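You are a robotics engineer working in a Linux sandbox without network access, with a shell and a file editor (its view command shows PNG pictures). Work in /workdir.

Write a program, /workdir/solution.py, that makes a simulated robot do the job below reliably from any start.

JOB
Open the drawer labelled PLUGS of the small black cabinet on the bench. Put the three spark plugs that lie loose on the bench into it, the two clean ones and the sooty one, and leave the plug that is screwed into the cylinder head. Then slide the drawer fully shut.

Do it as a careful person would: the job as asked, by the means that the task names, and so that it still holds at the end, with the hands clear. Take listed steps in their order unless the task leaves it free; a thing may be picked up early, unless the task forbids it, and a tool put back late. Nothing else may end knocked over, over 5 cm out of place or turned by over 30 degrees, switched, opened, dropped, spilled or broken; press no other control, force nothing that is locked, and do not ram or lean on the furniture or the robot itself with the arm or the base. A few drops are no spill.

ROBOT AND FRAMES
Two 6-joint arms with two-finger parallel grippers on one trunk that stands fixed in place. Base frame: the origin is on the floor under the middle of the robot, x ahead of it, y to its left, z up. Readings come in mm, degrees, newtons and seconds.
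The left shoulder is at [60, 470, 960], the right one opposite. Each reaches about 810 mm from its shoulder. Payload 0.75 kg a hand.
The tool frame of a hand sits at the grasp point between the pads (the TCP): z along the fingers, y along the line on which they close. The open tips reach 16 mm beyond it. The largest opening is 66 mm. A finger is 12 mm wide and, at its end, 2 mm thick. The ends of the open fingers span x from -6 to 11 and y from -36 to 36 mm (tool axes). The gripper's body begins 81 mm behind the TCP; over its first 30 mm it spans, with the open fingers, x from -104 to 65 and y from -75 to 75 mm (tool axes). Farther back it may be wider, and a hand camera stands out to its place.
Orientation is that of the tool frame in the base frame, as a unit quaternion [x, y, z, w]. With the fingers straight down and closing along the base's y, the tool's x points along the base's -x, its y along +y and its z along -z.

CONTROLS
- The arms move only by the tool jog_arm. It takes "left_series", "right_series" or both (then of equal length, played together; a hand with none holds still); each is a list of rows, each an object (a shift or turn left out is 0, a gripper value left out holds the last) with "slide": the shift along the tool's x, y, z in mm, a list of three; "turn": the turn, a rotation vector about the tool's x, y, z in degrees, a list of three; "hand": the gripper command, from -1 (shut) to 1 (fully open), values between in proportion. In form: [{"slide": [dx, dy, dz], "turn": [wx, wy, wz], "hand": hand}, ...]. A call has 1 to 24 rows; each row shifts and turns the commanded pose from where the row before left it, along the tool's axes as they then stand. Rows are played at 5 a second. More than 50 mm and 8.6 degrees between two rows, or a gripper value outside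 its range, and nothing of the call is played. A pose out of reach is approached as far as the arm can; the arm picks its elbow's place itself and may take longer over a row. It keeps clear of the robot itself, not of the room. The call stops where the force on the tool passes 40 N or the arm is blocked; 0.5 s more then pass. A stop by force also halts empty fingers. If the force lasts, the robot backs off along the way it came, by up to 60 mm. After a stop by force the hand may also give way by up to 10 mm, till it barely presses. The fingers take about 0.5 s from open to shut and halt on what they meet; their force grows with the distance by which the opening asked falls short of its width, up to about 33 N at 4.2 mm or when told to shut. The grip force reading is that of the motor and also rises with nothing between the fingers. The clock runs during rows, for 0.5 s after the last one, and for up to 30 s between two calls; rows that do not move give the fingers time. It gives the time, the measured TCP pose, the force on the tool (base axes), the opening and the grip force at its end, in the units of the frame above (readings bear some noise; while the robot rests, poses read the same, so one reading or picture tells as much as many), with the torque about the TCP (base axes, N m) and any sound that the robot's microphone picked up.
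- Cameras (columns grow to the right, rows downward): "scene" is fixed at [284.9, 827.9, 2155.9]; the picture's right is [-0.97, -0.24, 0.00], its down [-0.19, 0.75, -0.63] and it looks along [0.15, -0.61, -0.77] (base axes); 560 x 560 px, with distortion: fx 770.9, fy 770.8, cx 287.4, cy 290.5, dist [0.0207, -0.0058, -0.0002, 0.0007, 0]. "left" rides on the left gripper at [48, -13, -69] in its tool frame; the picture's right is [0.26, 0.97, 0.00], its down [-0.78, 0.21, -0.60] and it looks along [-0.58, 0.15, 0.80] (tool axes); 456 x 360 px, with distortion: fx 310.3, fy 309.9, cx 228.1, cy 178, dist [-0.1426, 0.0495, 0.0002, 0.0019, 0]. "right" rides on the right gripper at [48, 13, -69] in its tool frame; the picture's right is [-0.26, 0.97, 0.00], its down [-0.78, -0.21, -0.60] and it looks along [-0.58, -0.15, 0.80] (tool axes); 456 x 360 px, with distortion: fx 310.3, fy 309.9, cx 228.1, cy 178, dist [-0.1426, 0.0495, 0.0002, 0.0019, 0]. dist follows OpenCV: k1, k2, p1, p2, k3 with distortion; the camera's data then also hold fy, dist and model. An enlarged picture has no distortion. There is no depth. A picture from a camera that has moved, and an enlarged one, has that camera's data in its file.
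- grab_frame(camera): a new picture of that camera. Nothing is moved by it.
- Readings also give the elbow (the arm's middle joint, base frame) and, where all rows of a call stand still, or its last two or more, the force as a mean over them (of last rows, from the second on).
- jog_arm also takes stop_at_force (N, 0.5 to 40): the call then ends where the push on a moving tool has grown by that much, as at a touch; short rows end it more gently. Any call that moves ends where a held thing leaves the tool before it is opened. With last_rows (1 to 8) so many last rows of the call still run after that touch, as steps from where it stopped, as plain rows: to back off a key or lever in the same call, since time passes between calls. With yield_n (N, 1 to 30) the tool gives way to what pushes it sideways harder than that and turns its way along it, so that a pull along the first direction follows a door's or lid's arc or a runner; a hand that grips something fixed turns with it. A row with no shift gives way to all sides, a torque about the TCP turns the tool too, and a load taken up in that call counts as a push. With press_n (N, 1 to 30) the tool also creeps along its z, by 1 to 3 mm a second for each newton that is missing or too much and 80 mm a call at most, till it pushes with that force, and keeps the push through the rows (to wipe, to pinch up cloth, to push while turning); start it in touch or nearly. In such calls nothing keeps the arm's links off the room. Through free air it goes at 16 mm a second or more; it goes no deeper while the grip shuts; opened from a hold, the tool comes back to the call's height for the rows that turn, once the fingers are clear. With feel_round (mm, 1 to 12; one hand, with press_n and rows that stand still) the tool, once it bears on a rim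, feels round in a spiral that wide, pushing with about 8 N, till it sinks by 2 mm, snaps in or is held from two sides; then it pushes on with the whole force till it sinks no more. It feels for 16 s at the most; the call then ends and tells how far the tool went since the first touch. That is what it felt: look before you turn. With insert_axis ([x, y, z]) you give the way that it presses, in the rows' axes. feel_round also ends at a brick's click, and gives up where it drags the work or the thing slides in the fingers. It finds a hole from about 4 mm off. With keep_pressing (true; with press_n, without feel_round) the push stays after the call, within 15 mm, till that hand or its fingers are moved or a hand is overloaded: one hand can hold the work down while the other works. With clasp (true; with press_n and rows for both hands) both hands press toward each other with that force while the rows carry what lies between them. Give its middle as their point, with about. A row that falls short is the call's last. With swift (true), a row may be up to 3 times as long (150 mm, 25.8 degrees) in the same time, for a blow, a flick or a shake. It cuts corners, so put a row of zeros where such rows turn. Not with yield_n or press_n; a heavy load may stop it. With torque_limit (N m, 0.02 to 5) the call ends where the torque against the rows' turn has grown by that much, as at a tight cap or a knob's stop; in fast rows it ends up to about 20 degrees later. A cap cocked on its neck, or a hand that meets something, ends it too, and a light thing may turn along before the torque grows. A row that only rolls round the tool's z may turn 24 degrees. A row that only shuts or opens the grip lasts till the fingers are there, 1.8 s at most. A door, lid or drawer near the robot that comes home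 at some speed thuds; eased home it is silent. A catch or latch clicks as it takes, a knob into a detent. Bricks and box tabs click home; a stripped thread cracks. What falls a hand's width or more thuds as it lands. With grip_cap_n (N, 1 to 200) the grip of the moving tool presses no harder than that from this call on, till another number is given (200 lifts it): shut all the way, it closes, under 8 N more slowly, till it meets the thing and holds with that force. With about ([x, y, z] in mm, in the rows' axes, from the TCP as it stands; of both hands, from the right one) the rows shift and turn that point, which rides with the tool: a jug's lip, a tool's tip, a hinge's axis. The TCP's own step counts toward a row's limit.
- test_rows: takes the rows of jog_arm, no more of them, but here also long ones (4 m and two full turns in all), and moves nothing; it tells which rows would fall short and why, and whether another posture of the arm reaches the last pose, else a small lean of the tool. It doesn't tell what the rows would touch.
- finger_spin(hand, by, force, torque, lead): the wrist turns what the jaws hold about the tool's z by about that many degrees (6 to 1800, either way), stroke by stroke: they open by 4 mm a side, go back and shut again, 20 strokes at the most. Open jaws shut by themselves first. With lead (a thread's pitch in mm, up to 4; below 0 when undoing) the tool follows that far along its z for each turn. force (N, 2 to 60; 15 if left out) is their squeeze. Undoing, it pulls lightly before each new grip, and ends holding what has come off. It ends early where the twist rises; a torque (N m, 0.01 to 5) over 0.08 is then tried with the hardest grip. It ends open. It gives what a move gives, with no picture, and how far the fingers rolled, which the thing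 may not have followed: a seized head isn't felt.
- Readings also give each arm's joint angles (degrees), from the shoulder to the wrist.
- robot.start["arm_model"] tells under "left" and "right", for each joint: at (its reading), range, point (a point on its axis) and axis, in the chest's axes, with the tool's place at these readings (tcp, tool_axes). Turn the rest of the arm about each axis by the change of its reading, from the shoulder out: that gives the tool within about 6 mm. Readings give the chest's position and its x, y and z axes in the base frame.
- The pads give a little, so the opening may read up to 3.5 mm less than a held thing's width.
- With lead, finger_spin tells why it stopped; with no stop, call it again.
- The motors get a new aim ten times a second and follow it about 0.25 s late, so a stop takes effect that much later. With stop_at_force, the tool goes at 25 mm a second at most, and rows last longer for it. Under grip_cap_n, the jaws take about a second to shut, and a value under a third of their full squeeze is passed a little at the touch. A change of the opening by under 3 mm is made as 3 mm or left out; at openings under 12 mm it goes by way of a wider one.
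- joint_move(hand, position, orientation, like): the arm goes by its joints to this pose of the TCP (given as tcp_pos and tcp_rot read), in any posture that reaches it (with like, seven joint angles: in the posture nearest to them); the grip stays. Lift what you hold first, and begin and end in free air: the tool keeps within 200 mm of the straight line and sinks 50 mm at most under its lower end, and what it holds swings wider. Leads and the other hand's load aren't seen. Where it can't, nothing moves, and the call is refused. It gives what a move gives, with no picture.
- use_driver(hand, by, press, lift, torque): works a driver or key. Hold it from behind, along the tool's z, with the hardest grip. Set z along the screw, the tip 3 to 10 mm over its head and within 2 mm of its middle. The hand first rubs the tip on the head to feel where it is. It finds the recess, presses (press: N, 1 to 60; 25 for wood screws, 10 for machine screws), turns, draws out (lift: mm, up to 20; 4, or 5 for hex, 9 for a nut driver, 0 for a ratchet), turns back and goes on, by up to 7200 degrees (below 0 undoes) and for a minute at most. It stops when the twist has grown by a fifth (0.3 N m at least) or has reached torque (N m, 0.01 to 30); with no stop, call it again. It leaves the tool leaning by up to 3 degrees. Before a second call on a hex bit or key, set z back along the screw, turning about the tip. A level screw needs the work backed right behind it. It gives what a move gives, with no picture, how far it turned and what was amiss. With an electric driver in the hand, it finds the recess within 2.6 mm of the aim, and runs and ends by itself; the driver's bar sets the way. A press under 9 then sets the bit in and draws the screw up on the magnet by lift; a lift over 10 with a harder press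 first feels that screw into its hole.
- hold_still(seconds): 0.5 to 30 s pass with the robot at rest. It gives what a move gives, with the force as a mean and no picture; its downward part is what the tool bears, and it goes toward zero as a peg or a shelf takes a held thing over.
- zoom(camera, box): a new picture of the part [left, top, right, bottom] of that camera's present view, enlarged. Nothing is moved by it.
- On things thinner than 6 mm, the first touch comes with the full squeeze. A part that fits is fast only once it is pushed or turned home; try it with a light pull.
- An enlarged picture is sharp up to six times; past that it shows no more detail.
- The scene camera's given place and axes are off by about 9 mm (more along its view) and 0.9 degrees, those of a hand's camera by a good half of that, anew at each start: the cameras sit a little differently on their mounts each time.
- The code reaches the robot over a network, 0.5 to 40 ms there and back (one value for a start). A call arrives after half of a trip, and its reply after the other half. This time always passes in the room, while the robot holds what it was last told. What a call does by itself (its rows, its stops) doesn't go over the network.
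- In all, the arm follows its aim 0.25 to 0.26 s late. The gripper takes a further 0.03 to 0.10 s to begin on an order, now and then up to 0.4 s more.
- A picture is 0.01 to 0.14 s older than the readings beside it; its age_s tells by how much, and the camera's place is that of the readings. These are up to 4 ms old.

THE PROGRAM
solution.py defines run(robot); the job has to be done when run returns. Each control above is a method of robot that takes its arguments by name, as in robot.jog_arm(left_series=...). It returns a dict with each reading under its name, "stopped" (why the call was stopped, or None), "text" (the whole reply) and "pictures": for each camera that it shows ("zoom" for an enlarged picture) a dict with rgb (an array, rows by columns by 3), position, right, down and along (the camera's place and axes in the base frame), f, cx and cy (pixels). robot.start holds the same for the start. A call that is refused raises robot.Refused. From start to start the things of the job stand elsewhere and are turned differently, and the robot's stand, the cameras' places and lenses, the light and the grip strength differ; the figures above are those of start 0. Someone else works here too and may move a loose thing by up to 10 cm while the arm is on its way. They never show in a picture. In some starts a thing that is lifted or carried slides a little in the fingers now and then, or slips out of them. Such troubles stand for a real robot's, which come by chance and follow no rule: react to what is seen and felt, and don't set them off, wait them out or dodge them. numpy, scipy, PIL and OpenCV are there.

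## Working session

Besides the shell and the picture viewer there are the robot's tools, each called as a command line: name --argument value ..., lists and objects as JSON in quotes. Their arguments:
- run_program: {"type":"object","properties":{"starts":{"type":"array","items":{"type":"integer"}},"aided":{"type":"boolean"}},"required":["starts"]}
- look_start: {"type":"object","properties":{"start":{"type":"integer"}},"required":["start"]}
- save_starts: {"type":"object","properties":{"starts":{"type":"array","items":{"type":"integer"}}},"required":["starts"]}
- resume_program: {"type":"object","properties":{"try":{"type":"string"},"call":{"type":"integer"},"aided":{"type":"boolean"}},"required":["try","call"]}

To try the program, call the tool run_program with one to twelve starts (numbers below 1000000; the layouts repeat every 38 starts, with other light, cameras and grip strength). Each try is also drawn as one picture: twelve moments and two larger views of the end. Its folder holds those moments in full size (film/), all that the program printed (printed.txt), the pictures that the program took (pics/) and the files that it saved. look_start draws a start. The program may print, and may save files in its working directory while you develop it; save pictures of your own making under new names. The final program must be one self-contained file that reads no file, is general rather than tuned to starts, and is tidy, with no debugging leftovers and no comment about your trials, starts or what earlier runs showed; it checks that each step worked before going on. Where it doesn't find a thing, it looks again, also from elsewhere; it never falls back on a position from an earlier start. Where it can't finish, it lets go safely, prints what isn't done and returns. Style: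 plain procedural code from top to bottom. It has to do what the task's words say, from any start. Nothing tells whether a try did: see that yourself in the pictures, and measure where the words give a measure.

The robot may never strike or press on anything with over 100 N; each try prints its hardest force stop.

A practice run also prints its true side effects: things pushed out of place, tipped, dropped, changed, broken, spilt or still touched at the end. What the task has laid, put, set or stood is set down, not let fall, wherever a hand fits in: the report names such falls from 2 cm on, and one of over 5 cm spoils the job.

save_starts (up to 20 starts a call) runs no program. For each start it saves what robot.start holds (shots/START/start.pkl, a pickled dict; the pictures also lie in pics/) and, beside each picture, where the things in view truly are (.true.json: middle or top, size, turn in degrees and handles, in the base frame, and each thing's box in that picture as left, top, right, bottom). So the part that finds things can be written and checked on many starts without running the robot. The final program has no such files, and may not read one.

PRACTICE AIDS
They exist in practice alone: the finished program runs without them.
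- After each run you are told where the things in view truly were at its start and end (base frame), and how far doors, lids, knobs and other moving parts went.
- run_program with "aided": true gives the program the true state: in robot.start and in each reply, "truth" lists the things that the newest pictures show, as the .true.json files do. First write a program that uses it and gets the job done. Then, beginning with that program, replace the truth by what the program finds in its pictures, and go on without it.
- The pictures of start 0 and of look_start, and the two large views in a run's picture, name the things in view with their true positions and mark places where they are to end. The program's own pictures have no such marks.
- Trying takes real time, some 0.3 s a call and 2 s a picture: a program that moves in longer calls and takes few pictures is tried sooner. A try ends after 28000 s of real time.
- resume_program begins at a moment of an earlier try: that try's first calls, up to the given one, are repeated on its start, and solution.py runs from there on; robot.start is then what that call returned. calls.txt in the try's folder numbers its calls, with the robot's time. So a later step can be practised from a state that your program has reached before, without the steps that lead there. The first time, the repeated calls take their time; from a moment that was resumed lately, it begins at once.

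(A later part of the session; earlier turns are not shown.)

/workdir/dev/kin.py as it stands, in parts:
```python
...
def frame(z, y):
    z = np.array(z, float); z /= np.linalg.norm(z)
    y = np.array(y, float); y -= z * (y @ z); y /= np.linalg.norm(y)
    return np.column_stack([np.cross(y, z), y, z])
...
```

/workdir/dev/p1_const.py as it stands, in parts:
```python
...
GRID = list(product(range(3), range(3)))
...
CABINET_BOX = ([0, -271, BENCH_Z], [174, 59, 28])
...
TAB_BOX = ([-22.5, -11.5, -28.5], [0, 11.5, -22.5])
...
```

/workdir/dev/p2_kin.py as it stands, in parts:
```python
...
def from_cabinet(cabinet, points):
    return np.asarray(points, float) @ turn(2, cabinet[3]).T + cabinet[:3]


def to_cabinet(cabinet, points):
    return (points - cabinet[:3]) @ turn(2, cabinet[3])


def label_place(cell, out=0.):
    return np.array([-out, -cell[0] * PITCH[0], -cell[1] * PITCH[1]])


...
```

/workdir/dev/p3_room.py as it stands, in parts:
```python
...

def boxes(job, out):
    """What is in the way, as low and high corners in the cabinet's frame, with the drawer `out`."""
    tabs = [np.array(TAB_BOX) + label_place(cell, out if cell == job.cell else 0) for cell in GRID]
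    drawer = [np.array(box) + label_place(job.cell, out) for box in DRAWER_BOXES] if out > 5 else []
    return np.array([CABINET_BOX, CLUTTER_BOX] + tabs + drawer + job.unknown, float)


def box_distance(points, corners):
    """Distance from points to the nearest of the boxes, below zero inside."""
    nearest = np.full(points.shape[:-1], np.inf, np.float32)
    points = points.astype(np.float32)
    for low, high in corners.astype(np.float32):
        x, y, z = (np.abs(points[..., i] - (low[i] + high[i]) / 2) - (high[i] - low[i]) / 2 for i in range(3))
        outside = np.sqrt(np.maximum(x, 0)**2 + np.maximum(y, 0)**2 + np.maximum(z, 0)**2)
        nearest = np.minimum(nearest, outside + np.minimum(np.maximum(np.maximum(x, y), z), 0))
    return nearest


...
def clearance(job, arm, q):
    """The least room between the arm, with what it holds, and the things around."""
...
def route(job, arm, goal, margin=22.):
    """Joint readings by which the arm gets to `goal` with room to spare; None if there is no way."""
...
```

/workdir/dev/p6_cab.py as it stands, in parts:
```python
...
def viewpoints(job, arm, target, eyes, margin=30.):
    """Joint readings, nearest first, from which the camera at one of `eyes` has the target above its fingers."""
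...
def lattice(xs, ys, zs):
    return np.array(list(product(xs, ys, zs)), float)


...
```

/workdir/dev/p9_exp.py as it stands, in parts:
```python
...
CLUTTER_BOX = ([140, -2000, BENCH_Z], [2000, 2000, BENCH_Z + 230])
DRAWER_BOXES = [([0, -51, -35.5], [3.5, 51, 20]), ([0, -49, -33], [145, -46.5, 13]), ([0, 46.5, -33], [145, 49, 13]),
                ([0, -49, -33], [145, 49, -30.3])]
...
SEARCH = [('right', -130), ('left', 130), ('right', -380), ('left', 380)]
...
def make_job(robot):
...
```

```bash
cd /workdir/dev; cat p4_move.py p5_see.py
```

```text
# ---------------------------------------------------------------- moving

def note(job, reply):
    """Take over the readings of a reply."""
    for arm in job.arms.values():
        axes = Rotation.from_quat(reply[arm.name + '_tcp_rot']).as_matrix()
        arm.q = inverse(arm.shoulder, np.array(reply[arm.name + '_tcp_pos'], float), axes)[0]
        arm.width = reply[arm.name + '_grip_width']


def lag(arm, q, way):
    """How far the soft joints rest from their command, by weight and by friction against `way`."""
    load = .012 * np.linalg.norm((forward(arm.shoulder, q)[0] - arm.shoulder)[:2])
    return np.radians([0, .19 * load, 0, 0, 0, 0] - way * [.12, .14 * load, .3, .15, .15, .2])


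def play(job, arm, rows, **options):
    """Play rows; returns why they were stopped, or None."""
    for first in range(0, len(rows), 24):
        reply = job.robot.jog_arm(**{arm.name + '_series': rows[first:first + 24]}, **options)
        note(job, reply)
        if reply['stopped']:
            arm.aim, arm.trim = arm.q.copy(), np.zeros(6)
            return reply['stopped']
    return None


def rows_to(arm, aim, step):
    """Rows that take the commanded joints straight to `aim`."""
    for count in range(1, 400):
        tcp, axes, _ = forward(arm.shoulder, np.linspace(arm.aim, aim, count + 1))
        slides = apply(flip(axes[:-1]), np.diff(tcp, axis=0))
        turns = np.degrees(Rotation.from_matrix(flip(axes[:-1]) @ axes[1:]).as_rotvec())
        if np.linalg.norm(slides, axis=1).max() < step and np.linalg.norm(turns, axis=1).max() < 8:
            break
    arm.aim = aim
    return [{'slide': s.tolist(), 'turn': t.tolist()} for s, t in zip(slides, turns)]


def follow(job, arm, path, step=35., rest=1):
    """Take the joints through the readings in `path`, at up to `step` mm a row."""
    rows, last = [], arm.q
    for goal in path:
        way = np.where(np.abs(goal - last) > np.radians(.1), np.sign(goal - last), arm.way)
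        for q in (last + (goal - last) * min(1, .03 / (np.abs(goal - last).max() + 1e-9)), goal):
            aim = q - lag(arm, q, way) + arm.trim
            if np.abs(aim - arm.aim).max() > 1e-6:
                rows += rows_to(arm, aim, step)
        arm.way, last = way, goal
    stopped = play(job, arm, rows + [{'slide': [0, 0, 0]}] * rest)
    if stopped:
        raise Trouble(f'the {arm.name} arm {stopped}')


def shortfall(arm, goal):
    return tool_pose(arm, goal)[0] - tool_pose(arm, arm.q)[0]


def settle(job, arm, goal, tolerance=2.):
    """In free air, work off what the joints fall short of `goal`."""
    for _ in range(6):
        arm.trim = arm.aim - arm.q + lag(arm, arm.q, arm.way)
        if np.linalg.norm(shortfall(arm, goal)) < tolerance:
            return
        follow(job, arm, [goal])


def set_fingers(job, arm, width, **options):
    row = {'hand': 2 * width / OPENING - 1}
    play(job, arm, [row, row, row], **options)
    arm.asked = width


def line(arm, q, shift, spacing=12.):
    """Joint readings along a straight shift of the tool from q, and whether all are in reach."""
    tcp, axes, _ = tool_pose(arm, q)
    parts = np.linspace(0, 1, int(np.linalg.norm(shift) / spacing) + 2)[1:]
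    path, ok = joints_for(arm, tcp + parts[:, None] * shift, np.broadcast_to(axes, (len(parts), 3, 3)))
    return path, ok.all()


# ---------------------------------------------------------------- pictures

def picture_axes(picture):
    axes = np.column_stack([picture['right'], picture['down'], picture['along']])
    return Rotation.from_matrix(axes).as_matrix()


def take_view(job, arm, box=None):
    """A picture of the hand's camera without distortion, or an enlarged part of it."""
    if box is None:
        picture = job.robot.grab_frame(camera=arm.name)['pictures'][arm.name]
    else:
        picture = job.robot.zoom(camera=arm.name, box=box)['pictures']['zoom']
    return make_view(arm, picture)


def make_view(arm, picture):
    f, centre, rgb = picture['f'], np.array([picture['cx'], picture['cy']]), picture['rgb']
    if 'dist' in picture:
        given = np.array([[f, 0, centre[0]], [0, picture['fy'], centre[1]], [0, 0, 1]])
        plain = np.array([[f, 0, centre[0]], [0, f, centre[1]], [0, 0, 1]])
        maps = cv2.initUndistortRectifyMap(given, np.array(picture['dist'], float), None, plain,
                                           rgb.shape[1::-1], cv2.CV_32FC1)
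        rgb = cv2.remap(rgb, *maps, cv2.INTER_CUBIC, borderMode=cv2.BORDER_REPLICATE)
    axes = picture_axes(picture) @ arm.lens_axes.T
    q = inverse(arm.shoulder, np.array(picture['position']) - axes @ arm.lens, axes)[0]
    view = SimpleNamespace(arm=arm, q=q, rgb=rgb, f=f, centre=centre, width=arm.width)
    view.eye, view.axes = camera_pose(arm, q)
    return view


def project(view, points, pose=None):
    eye, axes = pose or (view.eye, view.axes)
    local = (points - eye) @ axes
    return local[..., :2] / np.maximum(local[..., 2:], 1e-3) * view.f + view.centre


def rays(view, pixels, axes=None):
    local = np.concatenate([(pixels - view.centre) / view.f, np.ones(pixels.shape[:-1] + (1,))], -1)
    return local @ (view.axes if axes is None else axes).T


def sample(image, pixels):
    return map_coordinates(image, [pixels[..., 1], pixels[..., 0]], order=1, mode='nearest')


# ---------------------------------------------------------------- the labels

def sharpen_quad(grey, quad):
    """Move a bright quadrilateral's sides onto its edges; None unless these are straight."""
    lines, across = [], np.arange(-2.5, 2.6, .25)
    for a, b in zip(quad, np.roll(quad, -1, 0)):
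        normal = unit([b[1] - a[1], a[0] - b[0]])
        normal *= np.sign(normal @ (a - quad.mean(0)))
        base = a + np.linspace(.15, .85, 14)[:, None] * (b - a)
        profile = sample(grey, base[:, None] + across[:, None] * normal)
        fall = profile[:, :-2] - profile[:, 2:]
        fall = np.maximum(fall - .4 * fall.max(1, keepdims=True), 0) + 1e-6
        edge = base + ((fall * across[1:-1]).sum(1) / fall.sum(1))[:, None] * normal
        dx, dy, x, y = cv2.fitLine(edge.astype(np.float32), cv2.DIST_HUBER, .3, .01, .01).ravel()
        lines.append(np.array([dy, -dx, dx * y - dy * x], float))
        if np.abs(edge @ lines[-1][:2] + lines[-1][2]).max() > 1:
            return None
    corners = np.cross(np.roll(lines, 1, 0), lines)
    if np.abs(corners[:, 2]).min() < .1:
        return None
    corners = corners[:, :2] / corners[:, 2:]
    return corners if cv2.isContourConvex(corners.astype(np.float32)) else None


def bright_quads(view):
    """Bright quadrilaterals, each clockwise from the corner that is top left in the room."""
    grey = view.rgb.astype(np.float32).mean(2)
    white = cv2.GaussianBlur(view.rgb.min(2), (0, 0), .6)
    limit = np.array(grey.shape[::-1]) - 4
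    quads = []
    for level in range(48, 250, 12):
        for contour in cv2.findContours(np.uint8(white > level), cv2.RETR_LIST, cv2.CHAIN_APPROX_NONE)[0]:
            area = -cv2.contourArea(contour, True)
            if not 120 < area < .2 * grey.size:
                continue
            hull = cv2.convexHull(contour)
            if area < .7 * cv2.contourArea(hull) or len(hull) < 4:
                continue
            quad = cv2.approxPolyN(hull, 4, ensure_convex=True).reshape(-1, 2).astype(np.float32)
            if (len(quad) != 4 or cv2.contourArea(hull) < .9 * cv2.contourArea(quad) or quad.min() < 3
                    or (quad > limit).any() or np.linalg.norm(quad - np.roll(quad, 1, 0), axis=1).min() < 5
                    or any(np.linalg.norm(quad.mean(0) - other.mean(0)) < 4 for other in quads)):
                continue
            for _ in range(2):
                quad = quad if quad is None else sharpen_quad(grey, quad.astype(float))
            if quad is None:
                continue
            if cv2.contourArea(quad.astype(np.float32), True) < 0:
                quad = quad[::-1]
            ahead = rays(view, quad)
            if ahead[:, 0].min() > .05:
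                left = ahead[:, 1] / ahead[:, 0]
                first = np.argmax([np.roll(left, -k) @ [1, -1, -1, 1] for k in range(4)])
                quads.append(np.roll(quad, -first, 0))
    return quads


def grow_grid(view, seed, quads):
    """Labels that form a grid with the seed, by cell, and the camera's pose in the seed's frame."""
    ahead = rays(view, seed)
    face = ahead[:, 1:] / ahead[:, :1]
    depth = 2 * LABEL_SIZE[0] / np.linalg.norm(face.T @ [1, -1, -1, 1])
    if not .6 < depth * (face[:, 1] @ [1, 1, -1, -1]) / 2 / LABEL_SIZE[1] < 1.6:
        return {}, None
    cells, guess = {(0, 0): seed}, np.r_[-depth, -depth * face.mean(0), 0, 0, 0]
    while True:
        points = np.vstack([label_corners(cell) for cell in cells])
        pixels = np.vstack(list(cells.values()))
        fit = least_squares(lambda v: np.r_[(project(view, points, (v[:3], spin(v[3:]) @ view.axes))
                                             - pixels).ravel(), 4 * v[3:]], guess)
        guess, eye, axes = fit.x, fit.x[:3], spin(fit.x[3:]) @ view.axes
        slack = (14, 5) if len(cells) < 3 else (5, 2.5)
        fitting = []
        for quad in quads:
            ahead = rays(view, quad, axes)
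            corners = eye - ahead * eye[0] / ahead[:, :1]
            cell = tuple(int(v) for v in np.round(-corners[:, 1:].mean(0) / PITCH))
            miss = corners - label_corners(cell)
            if (cell not in cells and np.ptp(list(cells) + [cell], axis=0).max() < 3
                    and np.abs(miss.mean(0)).max() < slack[0] and np.abs(miss - miss.mean(0)).max() < slack[1]):
                fitting.append((np.abs(miss).max(), cell, quad))
        if not fitting:
            return (cells, (eye, axes)) if np.sqrt(np.mean(fit.fun**2)) < .8 else ({}, None)
        _, cell, cells[cell] = min(fitting, key=lambda entry: entry[0])


def find_grid(view):
    """The largest grid of labels in a view, and the cabinet frame that its cell (0, 0) would give."""
    quads = bright_quads(view)
    cells, pose = {}, None
    for seed in quads:
        if not any(seed is quad for quad in cells.values()):
            cells, pose = max((cells, pose), grow_grid(view, seed, quads), key=lambda grid: len(grid[0]))
    if len(cells) < 3:
        return {}, None
    heading = view.axes @ pose[1].T
    yaw = np.arctan2(heading[1, 0] - heading[0, 1], heading[0, 0] + heading[1, 1])
    return cells, np.r_[view.eye - turn(2, yaw) @ pose[0], yaw]


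def calibrate(job):
    """Fit the cabinet's pose and both arms' errors to all labels seen so far."""
    arms = list(job.arms.values())

    def misfit(v):
        errors = {arm.name: v[4 + 15 * i:19 + 15 * i] * ERROR_SPREAD for i, arm in enumerate(arms)}
        parts = [v[4:]]
        for view, points, pixels in job.sights:
            pose = camera_pose(view.arm, view.q, errors[view.arm.name])
            miss = (project(view, from_cabinet(v[:4], points), pose) - pixels).ravel()
            parts.append(miss / (1 + miss**2)**.25 * 2 / np.sqrt(len(points)))
        return np.concatenate(parts)

    guess = np.concatenate([job.cabinet] + [arm.error / ERROR_SPREAD for arm in arms])
    best = least_squares(misfit, guess, x_scale=np.r_[5, 5, 5, .01, np.ones(30)]).x
    job.cabinet = best[:4]
    for i, arm in enumerate(arms):
        arm.error = best[4 + 15 * i:19 + 15 * i] * ERROR_SPREAD
    for view, _, _ in job.sights:
        view.eye, view.axes = camera_pose(view.arm, view.q)


def add_sight(job, view):
    """Keep the labels in this view for the calibration; returns whether there were enough."""
    cells, frame = find_grid(view)
    if not cells:
        return False
    offset = -to_cabinet(job.cabinet, frame[:3])[1:] / PITCH
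    cells = {tuple(int(v) for v in np.round(cell + offset)): quad for cell, quad in cells.items()}
    if np.abs(offset - np.round(offset)).max() > .42 or any(cell not in GRID for cell in cells):
        return False
    job.sights.append((view, np.vstack([label_corners(cell) for cell in cells]), np.vstack(list(cells.values()))))
    for cell, quad in cells.items():
        job.lettering.setdefault(cell, []).append(straighten_label(view, quad))
    return True


def straighten_label(view, quad):
    frame = np.float32([[0, 0], [160, 0], [160, 40], [0, 40]]) - .5
    warp = cv2.getPerspectiveTransform(quad.astype(np.float32), frame)
    return cv2.warpPerspective(view.rgb.astype(np.float32).mean(2), warp, (160, 40), flags=cv2.INTER_CUBIC)


def ink_pattern(ink):
    """Lettering cropped to its extent and scaled to a fixed size, for comparison."""
    rows, columns = (np.flatnonzero(total > .3 * total.mean()) for total in (ink.sum(1), ink.sum(0)))
    pattern = cv2.resize(ink[rows[0]:rows[-1] + 1, columns[0]:columns[-1] + 1], (100, 20), interpolation=cv2.INTER_AREA)
    pattern = cv2.GaussianBlur(pattern, (0, 0), 1.2).ravel()
    return unit(pattern - pattern.mean())


def likeness(labels, word):
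    """How much the straightened pictures of one label look like the word, up to 1."""
    grey = np.mean(labels, 0)[2:-2, 3:-3]
    paper, black = np.percentile(grey, [85, 3])
    seen = np.clip((paper - grey) / (paper - black + 1e-6) - .3, 0, 1) + 1e-9
    drawn = np.zeros((120, 120 * len(word)), np.uint8)
    cv2.putText(drawn, word, (20, 100), cv2.FONT_HERSHEY_SIMPLEX, 3.5, 255, 14)
    return ink_pattern(seen) @ ink_pattern(np.float32(drawn))
```

```bash
cd /workdir/dev; cat p6_cab.py p7_plan.py p9_exp.py e6.py harness.py lib.py
```

```text
# ---------------------------------------------------------------- getting about

def travel(job, arm, goal):
    """Bring an arm to the joint readings `goal`, after the other one has made room."""
    for other in job.arms.values():
        if other is not arm and not other.parked:
            park(job, other)
    path = route(job, arm, goal)
    if path is None:
        raise Trouble(f'there is no free way for the {arm.name} arm')
    arm.parked = False
    follow(job, arm, path, step=35 if arm.held is None else 22, rest=2)


def park(job, arm):
    path = route(job, arm, arm.home)
    if path is None:
        raise Trouble(f'there is no free way back for the {arm.name} arm')
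    follow(job, arm, path)
    arm.parked = True


def in_sight(job, eyes, target):
    """Whether nothing known stands between these camera places and the target."""
    way = target + np.linspace(.08, 1, 30)[:, None] * (eyes[..., None, :] - target)
    return box_distance(to_cabinet(job.cabinet, way), boxes(job, job.out)[np.r_[0, 2:len(boxes(job, job.out))]]).min(-1) > 0


def viewpoints(job, arm, target, eyes, margin=30.):
    """Joint readings, nearest first, from which the camera at one of `eyes` has the target above its fingers."""
    eyes = np.repeat(eyes[in_sight(job, eyes, target)], 12, axis=0)
    sight = unit(arm.lens_axes @ [0, -.24, 1])
    side = unit(np.cross(sight, [0, 1, 0]))
    ahead = unit(target - eyes)
    across = unit(np.cross(ahead, [.01, 1, .02]))
    rolls = turn(0, np.arange(len(eyes)) % 12 * np.pi / 6)
    axes = np.stack([ahead, across, np.cross(ahead, across)], -1) @ rolls @ np.array([sight, side, np.cross(sight, side)])
    q, ok = joints_for(arm, eyes - axes @ arm.lens, axes)
    q = q[ok]
    q = q[clearance(job, arm, q) > margin]
    return q[np.argsort(np.linalg.norm((q - arm.q) * [2, 2, 2, 1, 1, .6], axis=1))]


def look_from(job, arm, choices):
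    """Go to the first of these joint readings that has a free way, and take a picture."""
    for q in choices[:4]:
        if route(job, arm, q) is not None:
            travel(job, arm, q)
            return take_view(job, arm)
    return None


def lattice(xs, ys, zs):
    return np.array(list(product(xs, ys, zs)), float)


# ---------------------------------------------------------------- the cabinet

def find_cabinet(job):
    """Look along the bench, from outside it, until all rows and columns of labels are in one picture."""
    for name, side in SEARCH:
        arm = job.arms[name]
        height = arm.shoulder[2]
        target = np.array([600, side, height + 60])
        for _ in range(3):
            eyes = lattice((170, 210, 250), target[1] + np.arange(-200, 201, 50), height + np.array([130, 190]))
            eyes = eyes[np.argsort(np.abs(eyes[:, 1] - target[1]), kind='stable')]
            choices = [viewpoints(job, arm, target, eyes[:count]) for count in (18, len(eyes))]
            view = look_from(job, arm, np.vstack(choices))
            cells, frame = find_grid(view) if view else ({}, None)
            if not cells:
                break
            low, high = np.min(list(cells), 0), np.max(list(cells), 0)
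            if (high - low == 2).all():
                job.cabinet, job.unknown = np.r_[from_cabinet(frame, label_place(low)), frame[3]], []
                add_sight(job, view)
                calibrate(job)
                return
            target = from_cabinet(frame, label_place((low + high) / 2))
    raise Trouble('the cabinet was not found')


def survey_cabinet(job, arm):
    """Look at the labels from very different postures, which brings out the arm's errors."""
    target = from_cabinet(job.cabinet, label_place((1, 1)))
    eyes = from_cabinet(job.cabinet, lattice((-290, -240, -190), np.arange(-306, 95, 50), (-70, -10, 50, 110)))
    weights = np.array([4, 3, 3, 1.2, 2, .7])
    visited = [view.q for view, _, _ in job.sights if view.arm is arm]
    for _ in range(11):
        choices = viewpoints(job, arm, target, eyes, 40)
        choices = choices[np.abs(choices[:, 3]) < 2]
        if visited:
            novelty = np.min([np.linalg.norm((choices - q) * weights, axis=1) for q in visited], 0)
            choices = choices[np.argsort(-novelty, kind='stable')]
        visited += list(choices[:1])
        view = look_from(job, arm, choices)
        if view and add_sight(job, view):
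            calibrate(job)
        if sum(seen.arm is arm for seen, _, _ in job.sights) >= 7:
            return
    raise Trouble(f'the {arm.name} camera could not measure the cabinet')


def choose_drawer(job):
    """Read the labels and take the one that says what the job names."""
    scores = sorted((likeness(labels, DRAWER_NAME), cell) for cell, labels in job.lettering.items())
    if scores[-1][0] < .65 or scores[-1][0] - scores[-2][0] < .15:
        raise Trouble(f'no label reads {DRAWER_NAME}')
    job.cell = scores[-1][1]


def tab_grip(job, out):
    """The arm and the tool pose that best pinch the drawer's tab, all along its travel."""
    middle = np.mean(TAB_BOX, 0) * [0, 1, 1]
    options = []
    for arm, swing, side in product(job.arms.values(), np.radians([0, 10, -10, 20, -20, 30, -30]), (1, -1)):
        axes = turn(2, job.cabinet[3] + swing) @ np.array([[0, 0, 1], [side, 0, 0], [0, side, 0]])
        tips = from_cabinet(job.cabinet, [label_place(job.cell, x + 5) + middle for x in (out, 0, DRAWER_TRAVEL + 55)])
        tcp = tips - axes @ FINGERTIP
        q, ok = joints_for(arm, tcp, np.broadcast_to(axes, (3, 3, 3)))
        if ok.all():
            options.append((4 * abs(swing) + np.abs(q[:, 5]).max() / 3 + abs(q[1, 0]), arm, q[0]))
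    if not options:
        raise Trouble('no arm reaches the drawer')
    return min(options, key=lambda option: option[0])[1:]


# ---------------------------------------------------------------- planning grasps

def heading(yaw):
    return turn(2, yaw)[..., 0]


def plug_balls(place, along):
    """Centres of the balls that cover a plug whose hexagon is at `place`."""
    return place[..., None, :] + PLUG_BALLS[:, :1] * along[..., None, :]


def grasp_axes(yaw, grasp, roll):
    """Tool axes for a grasp of a lying plug, rolled about the plug's own axis."""
    return turn(2, yaw) @ turn(0, roll) @ turn(1, np.pi + grasp[..., 1]) @ turn(2, grasp[..., 2])


def in_hand(grasp):
    """Where a grasp has the plug's hexagon and its axis, in tool axes."""
    along = grasp_axes(0., grasp, 0.)[..., 0, :]
    return PINCH - grasp[..., :1] * along, along


def stretch_cost(arm, tcp, axes):
    far = np.linalg.norm(tcp - axes[..., 2] * WRIST_TO_TCP - arm.shoulder, axis=-1)
    return .1 * np.maximum(far - 570, 0)


def bench_grasps(job, arm, places, yaws, out, others):
    """For plugs lying at these places, and each grasp: its least cost and the joint readings for it."""
    spot, kind, roll = (index.ravel() for index in np.indices((len(places), len(GRASPS), len(ROLLS))))
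    axes = grasp_axes(yaws[spot], GRASPS[kind], ROLLS[roll])
    tcp = places[spot] - apply(axes, in_hand(GRASPS)[0][kind])
    q, ok = joints_for(arm, tcp, axes)
    above, ok_above = joints_for(arm, tcp - axes[..., 2] * STAND_OFF, axes)
    ok = np.flatnonzero(ok & ok_above)
    room = np.full(len(ok), np.inf)
    for part in np.array_split(np.arange(len(ok)), len(ok) // 4000 + 1):
        for pose, need in ((q, 0), (above, 4)):
            centres, radii = arm_balls(job, arm, pose[ok[part]], PICK_WIDTH)
            gaps = box_distance(centres, boxes(job, out))
            gaps[:, FINGER_COUNT:] = np.minimum(gaps[:, FINGER_COUNT:] - 3, centres[:, FINGER_COUNT:, 2] - BENCH_Z - 3)
            for other in others:
                balls = to_cabinet(job.cabinet, plug_balls(other.place, heading(other.yaw)))
                for ball, radius in zip(balls, PLUG_BALLS[:, 1]):
                    gaps = np.minimum(gaps, np.linalg.norm(centres - ball, axis=-1) - radius)
            room[part] = np.minimum(room[part], (gaps - radii).min(-1) - need)
    lean = np.degrees(np.abs([GRASPS[kind[ok], 1], ROLLS[roll[ok]]]))
    cost = np.full(len(spot), np.inf)
    cost[ok] = (np.where(room > 2, .6 * np.maximum(12 - room, 0), np.inf) + (lean[0] / 30)**2 + (lean[1] / 16)**2
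                + stretch_cost(arm, tcp[ok], axes[ok]))
    cost, q = cost.reshape(-1, len(GRASPS), len(ROLLS)), q.reshape(-1, len(GRASPS), len(ROLLS), 6)
    best = cost.argmin(-1)[..., None]
    return np.take_along_axis(cost, best, -1)[..., 0], np.take_along_axis(q, best[..., None], -2)[..., 0, :]


FINGER_BALLS = [(-.5, 1, 14.5, 2), (6, 1, 14.5, 2), (-2, 2, 8, 3.5), (7, 2, 8, 3.5), (-4, 4, 0, 5), (8, 4, 0, 5),
                (-6, 7, -10, 7), (9, 7, -10, 7), (-9, 10, -21, 10), (10, 10, -21, 10), (-13, 14, -34, 13),
                (12, 14, -34, 13), (-17, 17, -49, 15), (13, 17, -49, 15), (0, 18, -64, 18)]
BODY_BALLS = [(0, y, -84, 22) for y in (-64, -38, -13, 13, 38, 64)] + [
    (-10, 0, -112, 32), (-50, 0, -120, 18), (-82, -8, -113, 30), (-82, 8, -113, 30), (-5, 0, -152, 40)]
CAMERA_BALLS = [(3, 0, -12, 16), (-18, 0, -16, 10)]
CLUTTER_BOX = ([140, -2000, BENCH_Z], [2000, 2000, BENCH_Z + 230])
DRAWER_BOXES = [([0, -51, -35.5], [3.5, 51, 20]), ([0, -49, -33], [145, -46.5, 13]), ([0, 46.5, -33], [145, 49, 13]),
                ([0, -49, -33], [145, 49, -30.3])]
SAFE_DEPTH = 110
SEARCH = [('right', -130), ('left', 130), ('right', -380), ('left', 380)]
DRAWER_NAME = 'PLUGS'
FINGERTIP = np.array([2.5, 0, 16])

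def make_arm(start, name):
    model, picture = start['arm_model'][name], start['pictures'][name]
    axes = Rotation.from_matrix(np.transpose(model['tool_axes'])).as_matrix()
    return SimpleNamespace(name=name, shoulder=np.add(start['chest position'], model['point'][1]),
                           lens=axes.T @ (picture['position'] - np.array(start[name + '_tcp_pos'])),
                           lens_axes=axes.T @ picture_axes(picture), error=np.zeros(15), way=np.zeros(6),
                           asked=OPENING, held=None, parked=True)

def make_job(robot):
    job = SimpleNamespace(robot=robot, arms={name: make_arm(robot.start, name) for name in HANDS},
                          sights=[], lettering={}, cell=(0, 0), out=0.)
    note(job, robot.start)
    for arm in job.arms.values():
        arm.home, arm.aim, arm.trim = arm.q.copy(), arm.q.copy(), np.zeros(6)
    job.cabinet = np.array([2000., 0, job.arms['left'].shoulder[2] + 130, 0])
    job.unknown = [([-1600, -2000, -1000], [0, 2000, 100])]
    return job

PLUG_BALLS = np.array([(-27, 3), (-19, 7.5), (-11, 7.5), (-3, 10), (3, 10), (14, 7), (25, 7), (36, 6.5), (49, 2.5)])
PLUG_HEIGHT = 9.5
PINCH = np.array([2.5, 0, 8.5])
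GRASPS = np.array(list(product((0, 21, 31), np.radians(np.arange(-45, 46, 11.25)), (0, np.pi))))
ROLLS = np.radians([0, 10, -10, 20, -20, 30, -30, 38, -38])
PICK_WIDTH = 38.
STAND_OFF = 60.
FINGER_COUNT = 2 * len(FINGER_BALLS)
def run(robot):
    job = make_job(robot)
    find_cabinet(job)
    T = robot.start['truth']
    h = np.array([t for t in T if t['name'] == 'plugs drawer'][0]['handles'][0])
    e0 = job.cabinet[:3] - h - [11, 0, 25.3]
    for arm in job.arms.values():
        survey_cabinet(job, arm)
    choose_drawer(job)
    print('cab', e0, job.cabinet[:3] - h - [11, 0, 25.3], job.cell)
    views = []
    def truth():
        return [t for t in robot.log[-1][2]['truth'] if 'spark plug' in t['name'] and 'tester' not in t['name']]
    def keep(tag, v):
        if v is None: print('no view', tag); return
        d = dict(vars(v)); d['arm'] = v.arm.name; d['truth'] = truth(); views.append((tag, d))
    for y in (-480, -330, -180, -30, 120, 270, 420):
        c = from_cabinet(job.cabinet, [-70 if -300 < y < 80 else -20, y, BENCH_Z])
        if abs(c[1]) > 640: continue
        a = job.arms['left' if c[1] > 0 else 'right']
        keep('survey', look_from(job, a, viewpoints(job, a, c, c + lattice((-170, -130, -90), (-40, 0, 40), (250, 290)))))
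    rng = np.random.default_rng(int(abs(robot.start['pictures']['scene']['position'][0])))
    order = rng.permutation([0, 21, 31])
    for k in range(3):
        def now(): 
            t = truth()[k]; yaw = np.radians(t['yaw']); return np.array([*t['centre'][:2], job.cabinet[2] + BENCH_Z + PLUG_HEIGHT]) - 13 * heading(yaw), yaw
        robot.hold_still(seconds=.5)
        place, yaw = now()
        def plan():
            best = None
            for a in job.arms.values():
                c, q = bench_grasps(job, a, place[None], np.array([yaw]), 0, [])
                c = c[0] + 1000 * (GRASPS[:, 0] != order[k])
                if best is None or c.min() < best[0]: best = (c.min(), a, c.argmin(), q[0, c.argmin()])
            return best
        cost, arm, g, q = plan()
        if cost > 500: print('no grasp'); continue
        v = look_from(job, arm, viewpoints(job, arm, place, place + lattice((-110, -70, -30), (-50, 0, 50), (130, 160)), 22)); keep('close', v)
        for _ in range(2):
            z = tool_pose(arm, q)[1][:, 2]
            up = line(arm, q, -z * STAND_OFF)[0]
            set_fingers(job, arm, PICK_WIDTH)
            travel(job, arm, up[-1]); settle(job, arm, up[-1], 3)
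            keep('standoff', take_view(job, arm))
            p2, y2 = now()
            if np.linalg.norm(p2 - place) < 3: break
            print('MOVED', p2 - place); place, yaw = p2, y2; cost, arm, g, q = plan()
        follow(job, arm, list(up[-2::-1]) + [q], step=12); e1 = shortfall(arm, q)
        if np.linalg.norm(e1) > 2: settle(job, arm, q)
        e2 = shortfall(arm, q)
        set_fingers(job, arm, 0)
        arm.held = plug_balls(*in_hand(GRASPS[g]))
        print(k, arm.name[0], 's', order[k], 'a', np.degrees(GRASPS[g, 1]), 'cost %.1f' % cost, e1.round(0), e2.round(0), 'w', arm.width)
        out = []
        def rel():
            t = truth()[k]; tcp, R, _ = tool_pose(arm, arm.q); hexa, al = in_hand(GRASPS[g])
            out.append('%s/%d:%d/%.0f' % (''.join('%+d' % round(v) for v in R.T @ (t['centre'] - tcp) - hexa - 13 * al), t['tilt'], round(np.degrees(np.arcsin(abs((R @ al)[2])))), arm.width))
        rel()
        try:
            follow(job, arm, up, step=15); rel(); keep('held', take_view(job, arm))
            for d in ([-20, -40, 0, 0, 0, 0], [-20, 40, -15, 0, 15, 0]):
                hi = up[-1] + np.radians([0, -14, 8, 0, -10, 0] if d[1] < 0 else [0, -16, 10, 20, -25, 10])
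                follow(job, arm, [hi], step=22); rel()
            robot.hold_still(seconds=5); rel()
            follow(job, arm, [up[-1]], step=22); rel()
            settle(job, arm, up[-1], 3)
            follow(job, arm, list(up[-2::-1]) + [q], step=12)
        except Trouble as e:
            print(e); robot.hold_still(seconds=2); print(truth()[k]); up = line(arm, arm.q, UP * 20)[0]
        print('  ', ' '.join(out))
        arm.held = None
        set_fingers(job, arm, PICK_WIDTH)
        follow(job, arm, up, step=15)
        set_fingers(job, arm, OPENING)
    import pickle
    pickle.dump((views, job.cabinet, {n: vars(a) for n, a in job.arms.items()}), open('views.pkl', 'wb'))


# ---- development harness (not part of the final program)
import pickle as _pickle, traceback as _tb, time as _time
_run = run
class _Proxy:
    def __init__(self, robot):
        self._r = robot; self.start = robot.start; self.Refused = robot.Refused; self.log = [('start', {}, robot.start)]
    def __getattr__(self, name):
        def call(**kw):
            r = getattr(self._r, name)(**kw)
            self.log.append((name, kw, {k: v for k, v in r.items() if k != 'text'}))
            return r
        return call
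def run(robot):
    np.set_printoptions(suppress=True, linewidth=170, precision=2)
    p = _Proxy(robot)
    try:
        _run(p)
    except Exception:
        print(_tb.format_exc()[-1500:])
    _pickle.dump(p.log, open('log.pkl', 'wb'))
import pickle,sys
exec(''.join(open('/workdir/dev/'+f).read() for f in ['p0_head.py','p1_const.py','p2_kin.py','p3_room.py','p4_move.py','p5_see.py','p6_cab.py','p9_exp.py']))
np.set_printoptions(suppress=True,linewidth=170,precision=2)
def sheet(ims,cols,name='a',scale=1):
    ims=[i[:,:,::-1] for i in ims]; ims+= [ims[0]*0]*(-len(ims)%cols)
    im=np.vstack([np.hstack(ims[i:i+cols]) for i in range(0,len(ims),cols)])
    cv2.imwrite(f'/workdir/tmp/{name}.png',cv2.resize(im,None,fx=scale,fy=scale,interpolation=cv2.INTER_AREA if scale<1 else cv2.INTER_CUBIC))
def plane(v,org,ea,eb,ra,rb,S,tick=10,gamma=.7):
    a,b=np.meshgrid(np.arange(ra[0],ra[1],1/S),np.arange(rb[0],rb[1],1/S))
    px=project(v,np.array(org)+a[...,None]*np.array(ea)+b[...,None]*np.array(eb)).astype(np.float32)
    im=np.uint8(255*(cv2.remap(v.rgb,px[...,0],px[...,1],cv2.INTER_CUBIC)/255.)**gamma)
    ov=im.copy()
    for t in range(-300,300,tick):
        x=int((t-ra[0])*S); y=int((t-rb[0])*S); col=(0,255,0) if t==0 else (0,130,255)
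        cv2.line(ov,(x,0),(x,2000),col,1); cv2.line(ov,(0,y),(2000,y),col,1)
    im=cv2.addWeighted(im,.6,ov,.4,0)
    for t in range(-300,300,tick*2):
        cv2.putText(im,str(t),(int((t-ra[0])*S)+2,12),0,.38,(255,255,0)); cv2.putText(im,str(t),(2,int((t-rb[0])*S)-2),0,.38,(255,255,0))
    return im
def fake_job(x,y,out=116.):
    st=pickle.load(open('/workdir/shots/0/start.pkl','rb'))
    job=make_job(SimpleNamespace(start=st)); job.unknown=[]; job.cabinet=np.array([x,y,1092.3,0.]); job.out=out
    return job
```

```bash
cd /workdir/dev; python - <<'E'
s=open('p6_cab.py').read()
old=s[s.index("    return box_distance(to_cabinet(job.cabinet, way), boxes"):s.index("def viewpoints")]
s=s.replace(old,"    return box_distance(to_cabinet(job.cabinet, way), furniture(job, job.out)).min(-1) > 0\n\n\n")
open('p6_cab.py','w').write(s)
s=open('p3_room.py').read()
old=s[s.index("def boxes"):s.index("def box_distance")]
s=s.replace(old,'''def furniture(job, out):
    """The cabinet with its drawer `out`, as low and high corners of boxes in the cabinet's frame."""
    tabs = [np.array(TAB_BOX) + label_place(cell, out if cell == job.cell else 0) for cell in GRID]
    drawer = [np.array(box) + label_place(job.cell, out) for box in DRAWER_BOXES] if out > 5 else []
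    return np.array([CABINET_BOX] + tabs + drawer, float)


def boxes(job, out):
    """All that the arms keep away from."""
    return np.concatenate([furniture(job, out), [job.keep_out]])


''')
open('p3_room.py','w').write(s)
s=open('p6_cab.py').read()
s=s.replace("job.cabinet, job.unknown = np.r_[from_cabinet(frame, label_place(low)), frame[3]], []","job.cabinet, job.keep_out = np.r_[from_cabinet(frame, label_place(low)), frame[3]], CLUTTER_BOX")
open('p6_cab.py','w').write(s)
s=open('p9_exp.py').read()
s=s.replace("job.unknown = [([-1600, -2000, -1000], [0, 2000, 100])]","job.keep_out = ([-1560, -2000, -1000], [0, 2000, 100])")
open('p9_exp.py','w').write(s)
s=open('lib.py').read()
s=s.replace("job.unknown=[]","job.keep_out=CLUTTER_BOX").replace("'p6_cab.py',","'p6_cab.py','p7_plan.py',")
open('lib.py','w').write(s)
E
cat > t9.py <<'E'
from lib import *
st=pickle.load(open('/workdir/shots/0/start.pkl','rb'))
job=make_job(SimpleNamespace(start=st))
for name,side in SEARCH:
    arm=job.arms[name]; height=arm.shoulder[2]
    print(clearance(job,arm,arm.q))
    target = np.array([600, side, height + 60])
    eyes = lattice((170, 210, 250), target[1] + np.arange(-200, 201, 50), height + np.array([130, 190]))
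    eyes = eyes[np.argsort(np.abs(eyes[:, 1] - target[1]), kind='stable')]
    ch=[viewpoints(job, arm, target, eyes[:count]) for count in (18, len(eyes))]
    print(len(ch[0]),len(ch[1]),[route(job,arm,q) is not None for q in np.vstack(ch)[:4]])
E
python t9.py; ./mk.sh p7_plan.py p9_exp.py e6.py
```

```text
68.99942016601562
180 450 [True, True, True, True]
68.66728973388672
180 456 [True, True, True, True]
68.99942016601562
179 519 [True, True, True, True]
68.66728973388672
179 527 [True, True, True, True]
```

run_program --starts '[1,2,4]' --aided true

```text
start 1: the program ran to its end; ended at 258 s after 123 calls; force stops 0; side effects: none; picture: runs/010_start1/film.png
truly, at the start (base frame, mm): plugs drawer middle [645.0, 116.0, 1073.0], slid to 0.0 (shut 0.0, open 121.0); spark plug middle [470.0, -165.0, 930.0], turned 121.0 degrees; sooty spark plug middle [539.0, 380.0, 930.0], turned -132.0 degrees; spark plug middle [654.0, 328.0, 930.0], turned 47.0 degrees
truly, at the end (base frame, mm): plugs drawer middle [645.0, 116.0, 1073.0], slid to 0.0 (shut 0.0, open 121.0); spark plug middle [466.0, -167.0, 930.0], turned 121.0 degrees; sooty spark plug middle [543.0, 372.0, 930.0], turned -138.0 degrees; spark plug middle [653.0, 329.0, 930.0], turned 45.0 degrees; socket middle [738.0, 322.0, 936.0], turned -90.0 degrees; socket middle [740.0, 275.0, 937.0], turned -87.0 degrees; socket middle [750.0, 400.0, 937.0], turned 180.0 degrees; springs drawer middle [645.0, 117.0, 1009.0], slid to 0.0 (shut 0.0, open 121.0); jets drawer middle [645.0, 117.0, 945.0], slid to 0.0 (shut 0.0, open 121.0); socket middle [750.0, 450.0, 938.0], turned -180.0 degrees; piston middle [809.0, 239.0, 946.0], turned -92.0 degrees; spark test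 button middle [860.0, 320.0, 988.0], slid to -0.0 (shut 0.0, open 5.0); spark plug tester middle [880.0, 380.0, 996.0], turned -90.0 degrees; clips drawer middle [645.0, 11.0, 1009.0], slid to 0.0 (shut 0.0, open 121.0); floats drawer middle [645.0, 11.0, 945.0], slid to 0.0 (shut 0.0, open 121.0); black parts cabinet middle [665.0, 10.0, 1020.0], turned -90.0 degrees
truly, parts that move: plugs drawer slides from 0 (shut) to 121 (open) mm: 0 at the start, 0 to 0 on the way, 0 at the end; nuts drawer slides from 0 (shut) to 121 (open) mm: -0 at the start, -0 to -0 on the way, -0 at the end; needles drawer slides from 0 (shut) to 121 (open) mm: 0 at the start, 0 to 0 on the way, 0 at the end; fuses drawer slides from 0 (shut) to 121 (open) mm: 0 at the start, 0 to 0 on the way, 0 at the end; gaskets drawer slides from 0 (shut) to 121 (open) mm: 0 at the start, 0 to 0 on the way, 0 at the end; clips drawer slides from 0 (shut) to 121 (open) mm: 0 at the start, 0 to 0 on the way, 0 at the end; floats drawer slides from 0 (shut) to 121 (open) mm: 0 at the start, 0 to 0 on the way, 0 at the end; springs drawer slides from 0 (shut) to 121 (open) mm: 0 at the start, 0 to 0 on the way, 0 at the end
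cab [14.36 -8.59  2.07] [ 4.94 -1.31  1.41] (0, 0)
0 r s 31 a 0.0 cost 0.0 [2. 1. 0.] [0. 0. 1.] w 10.6
   +0+3+0/0:0/11 +0+3+1/1:0/11 +0+3-1/16:2/11 +1+4-1/36:27/11 +1+5-1/36:27/11 +0+3+0/1:0/11
1 l s 21 a 0.0 cost 0.0 [-0. -2. -0.] [-0. -2. -0.] w 10.8
   +0-5+1/2:0/11 -1-5+0/1:0/11 +0-4-1/16:8/11 -1-4-2/38:35/11 -1-5-3/38:35/11 -1-4+0/2:0/11
2 l s 0 a -22.5 cost 1.0 [ 4.  2. -3.] [ 0.  3. -3.] w 20.7
   -1+4+2/9:0/21 -2+4+3/6:1/21 -1+4+1/22:5/21 -1+3+0/35:33/21 -1+3-1/35:33/21 -1+4+2/7:0/21

start 2: the program ran to its end; ended at 245 s after 116 calls; force stops 0; side effects: none; picture: runs/010_start2/film.png
truly, at the start (base frame, mm): plugs drawer middle [645.0, -84.0, 1073.0], slid to 0.0 (shut 0.0, open 121.0); spark plug middle [463.0, -251.0, 930.0], turned -3.0 degrees; sooty spark plug middle [494.0, 256.0, 930.0], turned 107.0 degrees; spark plug middle [591.0, 30.0, 930.0], turned -36.0 degrees; nuts drawer middle [645.0, -296.0, 1073.0], slid to 0.0 (shut 0.0, open 121.0); needles drawer middle [645.0, -295.0, 1009.0], slid to 0.0 (shut 0.0, open 121.0); gaskets drawer middle [645.0, -295.0, 945.0], slid to 0.0 (shut 0.0, open 121.0); screwdriver middle [690.0, 426.0, 931.0], turned -90.0 degrees
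truly, at the end (base frame, mm): plugs drawer middle [645.0, -84.0, 1073.0], slid to 0.0 (shut 0.0, open 121.0); spark plug middle [462.0, -247.0, 930.0], turned -3.0 degrees; sooty spark plug middle [494.0, 254.0, 930.0], turned 107.0 degrees; spark plug middle [589.0, 29.0, 930.0], turned -36.0 degrees; springs drawer middle [645.0, -83.0, 1009.0], slid to 0.0 (shut 0.0, open 121.0); jets drawer middle [645.0, -83.0, 945.0], slid to 0.0 (shut 0.0, open 121.0); socket middle [738.0, 122.0, 936.0], turned -90.0 degrees; socket middle [750.0, 200.0, 937.0], turned 180.0 degrees; socket middle [750.0, 250.0, 938.0], turned -180.0 degrees; clips drawer middle [645.0, -189.0, 1009.0], slid to 0.0 (shut 0.0, open 121.0); floats drawer middle [645.0, -189.0, 945.0], slid to 0.0 (shut 0.0, open 121.0); fuses drawer middle [645.0, -190.0, 1073.0], slid to 0.0 (shut 0.0, open 121.0); black parts cabinet middle [665.0, -190.0, 1020.0], turned -90.0 degrees; spark test button middle [860.0, 120.0, 988.0], slid to -0.0 (shut 0.0, open 5.0); spark plug tester middle [880.0, 180.0, 996.0], turned -90.0 degrees; needles drawer middle [645.0, -295.0, 1009.0], slid to 0.0 (shut 0.0, open 121.0)
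truly, parts that move: plugs drawer slides from 0 (shut) to 121 (open) mm: 0 at the start, 0 to 0 on the way, 0 at the end; nuts drawer slides from 0 (shut) to 121 (open) mm: 0 at the start, 0 to 0 on the way, 0 at the end; needles drawer slides from 0 (shut) to 121 (open) mm: 0 at the start, 0 to 0 on the way, 0 at the end; gaskets drawer slides from 0 (shut) to 121 (open) mm: 0 at the start, 0 to 0 on the way, 0 at the end; fuses drawer slides from 0 (shut) to 121 (open) mm: 0 at the start, 0 to 0 on the way, 0 at the end; clips drawer slides from 0 (shut) to 121 (open) mm: 0 at the start, 0 to 0 on the way, 0 at the end; springs drawer slides from 0 (shut) to 121 (open) mm: 0 at the start, 0 to 0 on the way, 0 at the end; floats drawer slides from 0 (shut) to 121 (open) mm: 0 at the start, 0 to 0 on the way, 0 at the end
cab [-5.6   6.26  7.95] [-0.3  -2.6   0.86] (0, 0)
0 r s 31 a -11.25 cost 0.1 [-2.  1. -3.] [-1.  1. -0.] w 10.6
   -1-1-1/0:0/11 -1-2+0/1:1/11 -1-1+1/17:13/11 -2-2+2/38:7/11 -1-1+1/38:7/11 -1-1+1/1:0/11
1 l s 21 a 0.0 cost 0.0 [-0. -1. -0.] [-0. -1. -0.] w 10.9
   +2+1+1/0:0/11 +1+1+0/1:1/11 +1+2+0/16:10/11 +1+2-1/36:2/11 +1+2-2/36:2/11 +1+2+1/3:0/11
2 l s 0 a -45.0 cost 2.2 [ 2.  2. -0.] [-1. -0. -0.] w 20.8
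   +1+2+0/0:0/21 +1+2+0/1:1/21 +1+2+0/16:16/21 +2+2-1/40:26/21 +1+2-2/40:26/21 +1+2+0/1:0/21

start 4: the program ran to its end; ended at 261 s after 136 calls; force stops 1, the hardest at 56 N; side effects: none; picture: runs/010_start4/film.png
truly, at the start (base frame, mm): plugs drawer middle [695.0, -84.0, 1073.0], slid to 0.0 (shut 0.0, open 121.0); spark plug middle [550.0, -328.0, 930.0], turned 118.0 degrees; sooty spark plug middle [639.0, 278.0, 930.0], turned 177.0 degrees; spark plug middle [527.0, 169.0, 930.0], turned -176.0 degrees; nuts drawer middle [695.0, -296.0, 1073.0], slid to 0.0 (shut 0.0, open 121.0)
truly, at the end (base frame, mm): plugs drawer middle [695.0, -84.0, 1073.0], slid to 0.0 (shut 0.0, open 121.0); spark plug middle [545.0, -330.0, 930.0], turned 118.0 degrees; sooty spark plug middle [641.0, 278.0, 930.0], turned 177.0 degrees; spark plug middle [567.0, 87.0, 930.0], turned -166.0 degrees; springs drawer middle [695.0, -83.0, 1009.0], slid to 0.0 (shut 0.0, open 121.0); jets drawer middle [695.0, -83.0, 945.0], slid to 0.0 (shut 0.0, open 121.0); socket middle [788.0, 122.0, 936.0], turned -90.0 degrees; socket middle [790.0, 75.0, 937.0], turned -87.0 degrees; socket middle [800.0, 200.0, 937.0], turned 180.0 degrees; socket middle [800.0, 250.0, 938.0], turned -180.0 degrees; clips drawer middle [695.0, -189.0, 1009.0], slid to 0.0 (shut 0.0, open 121.0); floats drawer middle [695.0, -189.0, 945.0], slid to 0.0 (shut 0.0, open 121.0); fuses drawer middle [695.0, -190.0, 1073.0], slid to 0.0 (shut 0.0, open 121.0); piston middle [859.0, 39.0, 946.0], turned -92.0 degrees; black parts cabinet middle [715.0, -190.0, 1020.0], turned -90.0 degrees; spark test button middle [910.0, 120.0, 988.0], slid to -0.0 (shut 0.0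, open 5.0)
truly, parts that move: plugs drawer slides from 0 (shut) to 121 (open) mm: 0 at the start, 0 to 0 on the way, 0 at the end; nuts drawer slides from 0 (shut) to 121 (open) mm: 0 at the start, 0 to 0 on the way, 0 at the end; fuses drawer slides from 0 (shut) to 121 (open) mm: 0 at the start, 0 to 0 on the way, 0 at the end; clips drawer slides from 0 (shut) to 121 (open) mm: 0 at the start, 0 to 0 on the way, 0 at the end; springs drawer slides from 0 (shut) to 121 (open) mm: 0 at the start, 0 to 0 on the way, 0 at the end; needles drawer slides from 0 (shut) to 121 (open) mm: 0 at the start, 0 to 0 on the way, 0 at the end; floats drawer slides from 0 (shut) to 121 (open) mm: 0 at the start, 0 to 0 on the way, 0 at the end; jets drawer slides from 0 (shut) to 121 (open) mm: 0 at the start, 0 to 0 on the way, 0 at the end
cab [  9.47 -30.62 -11.89] [ 6.68 -0.14 -1.23] (0, 0)
0 r s 0 a 0.0 cost 1.6 [ 1.  1. -5.] [-1.  0. -4.] w 30.0
   +0+8-1/0:0/30 -3+3+62/0:0/31 -10+55+135/0:4/31 +93+140+106/0:20/31 +93+140+106/0:20/31 -3+6+67/0:0/31
1 l s 21 a 22.5 cost 0.6 [ 0.  2. -1.] [0. 1. 0.] w 10.8
   +1-1-2/1:0/11 +1-1-2/1:1/11 +2-1-3/16:14/11 +4+0-4/37:30/11 +3-1-5/37:30/11 +1-1-1/0:0/11
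MOVED [ 34.46 -69.11   0.  ]
2 l s 31 a 22.5 cost 1.0 [ 2. -0. -5.] [-1. -0. -3.] w 10.5
   +2-4-1/12:0/10 +2-4-1/10:2/10 +4-3-3/26:7/10 +5-2-4/41:34/10 +5-1-5/41:34/10 +3-4-2/11:1/10
```

```bash
cd /workdir/dev; cat ../runs/010_start4/calls.txt | cut -c1-200 | sed -n 45,85p; python - <<'E'
import pickle
log=pickle.load(open('/workdir/runs/010_start4/log.pkl','rb'))
for i,(n,kw,r) in enumerate(log):
    if r.get('stopped'): print(i,n,r['stopped'],r['right_tcp_pos'],r['right_ft_force'],r['right_grip_width'])
for i in range(55,75):
    n,kw,r=log[i]
    print(i,n,list(kw),r.get('right_tcp_pos'),r.get('right_ft_force'),r.get('right_grip_width'),r.get('right_gripper_force'))
E
```

```text
45 112.6 s jog_arm
46 112.6 s grab_frame
47 118.0 s jog_arm
48 119.9 s jog_arm
49 124.0 s jog_arm
50 124.0 s grab_frame
51 125.8 s jog_arm
52 125.8 s grab_frame
53 127.9 s jog_arm
54 127.9 s grab_frame
55 128.9 s hold_still
56 132.2 s jog_arm
57 135.0 s jog_arm
58 135.0 s grab_frame
59 136.3 s jog_arm
60 140.2 s jog_arm
61 141.1 s jog_arm
62 141.1 s grab_frame
63 143.1 s jog_arm
64 144.0 s jog_arm
65 144.9 s jog_arm
66 145.8 s jog_arm
67 146.7 s jog_arm
68 147.6 s jog_arm
69 148.6 s jog_arm
70 149.3 s jog_arm
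71 151.6 s jog_arm
72 151.6 s grab_frame
73 153.1 s jog_arm
74 154.8 s jog_arm
75 160.3 s hold_still
76 162.7 s jog_arm
77 163.6 s jog_arm
78 165.7 s jog_arm
79 167.0 s jog_arm
80 169.1 s jog_arm
81 170.9 s jog_arm
82 171.9 s hold_still
83 176.0 s jog_arm
84 179.3 s jog_arm
85 179.3 s grab_frame
70 jog_arm stopped in row 1 (right hand): the force on the tool passed its limit at 56 N (the readings are from after the stop); the commanded pose is now the measured one [549.2, -337.8, 939.5] [6.0, 2.5, -0.3] 30.0
55 hold_still ['seconds'] [299.8, -470.6, 1161.6] [2.9, 1.4, -1.8] 65.9 0.1
56 jog_arm ['left_series'] [299.6, -470.6, 1162.0] [3.1, 0.5, -0.6] 65.9 0.0
57 jog_arm ['right_series'] [497.3, -374.2, 1039.4] [-13.0, -2.0, -4.2] 65.9 0.1
58 grab_frame ['camera'] None None None None
59 jog_arm ['right_series'] [498.7, -373.3, 1039.6] [-15.3, -1.2, -5.2] 38.1 0.0
60 jog_arm ['right_series'] [528.4, -351.7, 999.2] [0.8, -0.4, 5.8] 38.1 0.0
61 jog_arm ['right_series'] [528.3, -348.0, 992.8] [2.2, 0.5, 7.4] 38.1 0.1
62 grab_frame ['camera'] None None None None
63 jog_arm ['right_series'] [546.7, -340.3, 940.9] [-6.4, -3.5, 11.8] 38.6 1.7
64 jog_arm ['right_series'] [546.9, -340.2, 940.8] [-8.6, -3.9, 16.0] 38.9 2.6
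65 jog_arm ['right_series'] [547.9, -339.8, 941.0] [-11.2, -5.1, 19.3] 38.9 2.5
66 jog_arm ['right_series'] [548.7, -339.7, 940.9] [-14.9, -7.2, 21.0] 39.4 3.5
67 jog_arm ['right_series'] [548.3, -339.9, 940.7] [-3.9, -4.9, 26.7] 38.6 1.7
68 jog_arm ['right_series'] [548.1, -339.6, 940.6] [-14.0, -6.3, 24.8] 38.3 0.2
69 jog_arm ['right_series'] [548.1, -339.7, 940.5] [-11.4, -6.7, 28.1] 38.1 0.2
70 jog_arm ['right_series'] [549.2, -337.8, 939.5] [6.0, 2.5, -0.3] 30.0 0.2
71 jog_arm ['right_series'] [526.7, -351.7, 998.2] [1.6, 0.6, -8.7] 30.8 0.0
72 grab_frame ['camera'] None None None None
73 jog_arm ['right_series'] [510.4, -356.1, 1078.4] [16.1, 3.1, 4.2] 30.8 0.0
74 jog_arm ['right_series'] [532.2, -314.2, 1127.0] [16.0, 2.6, 5.0] 30.8 0.1
```

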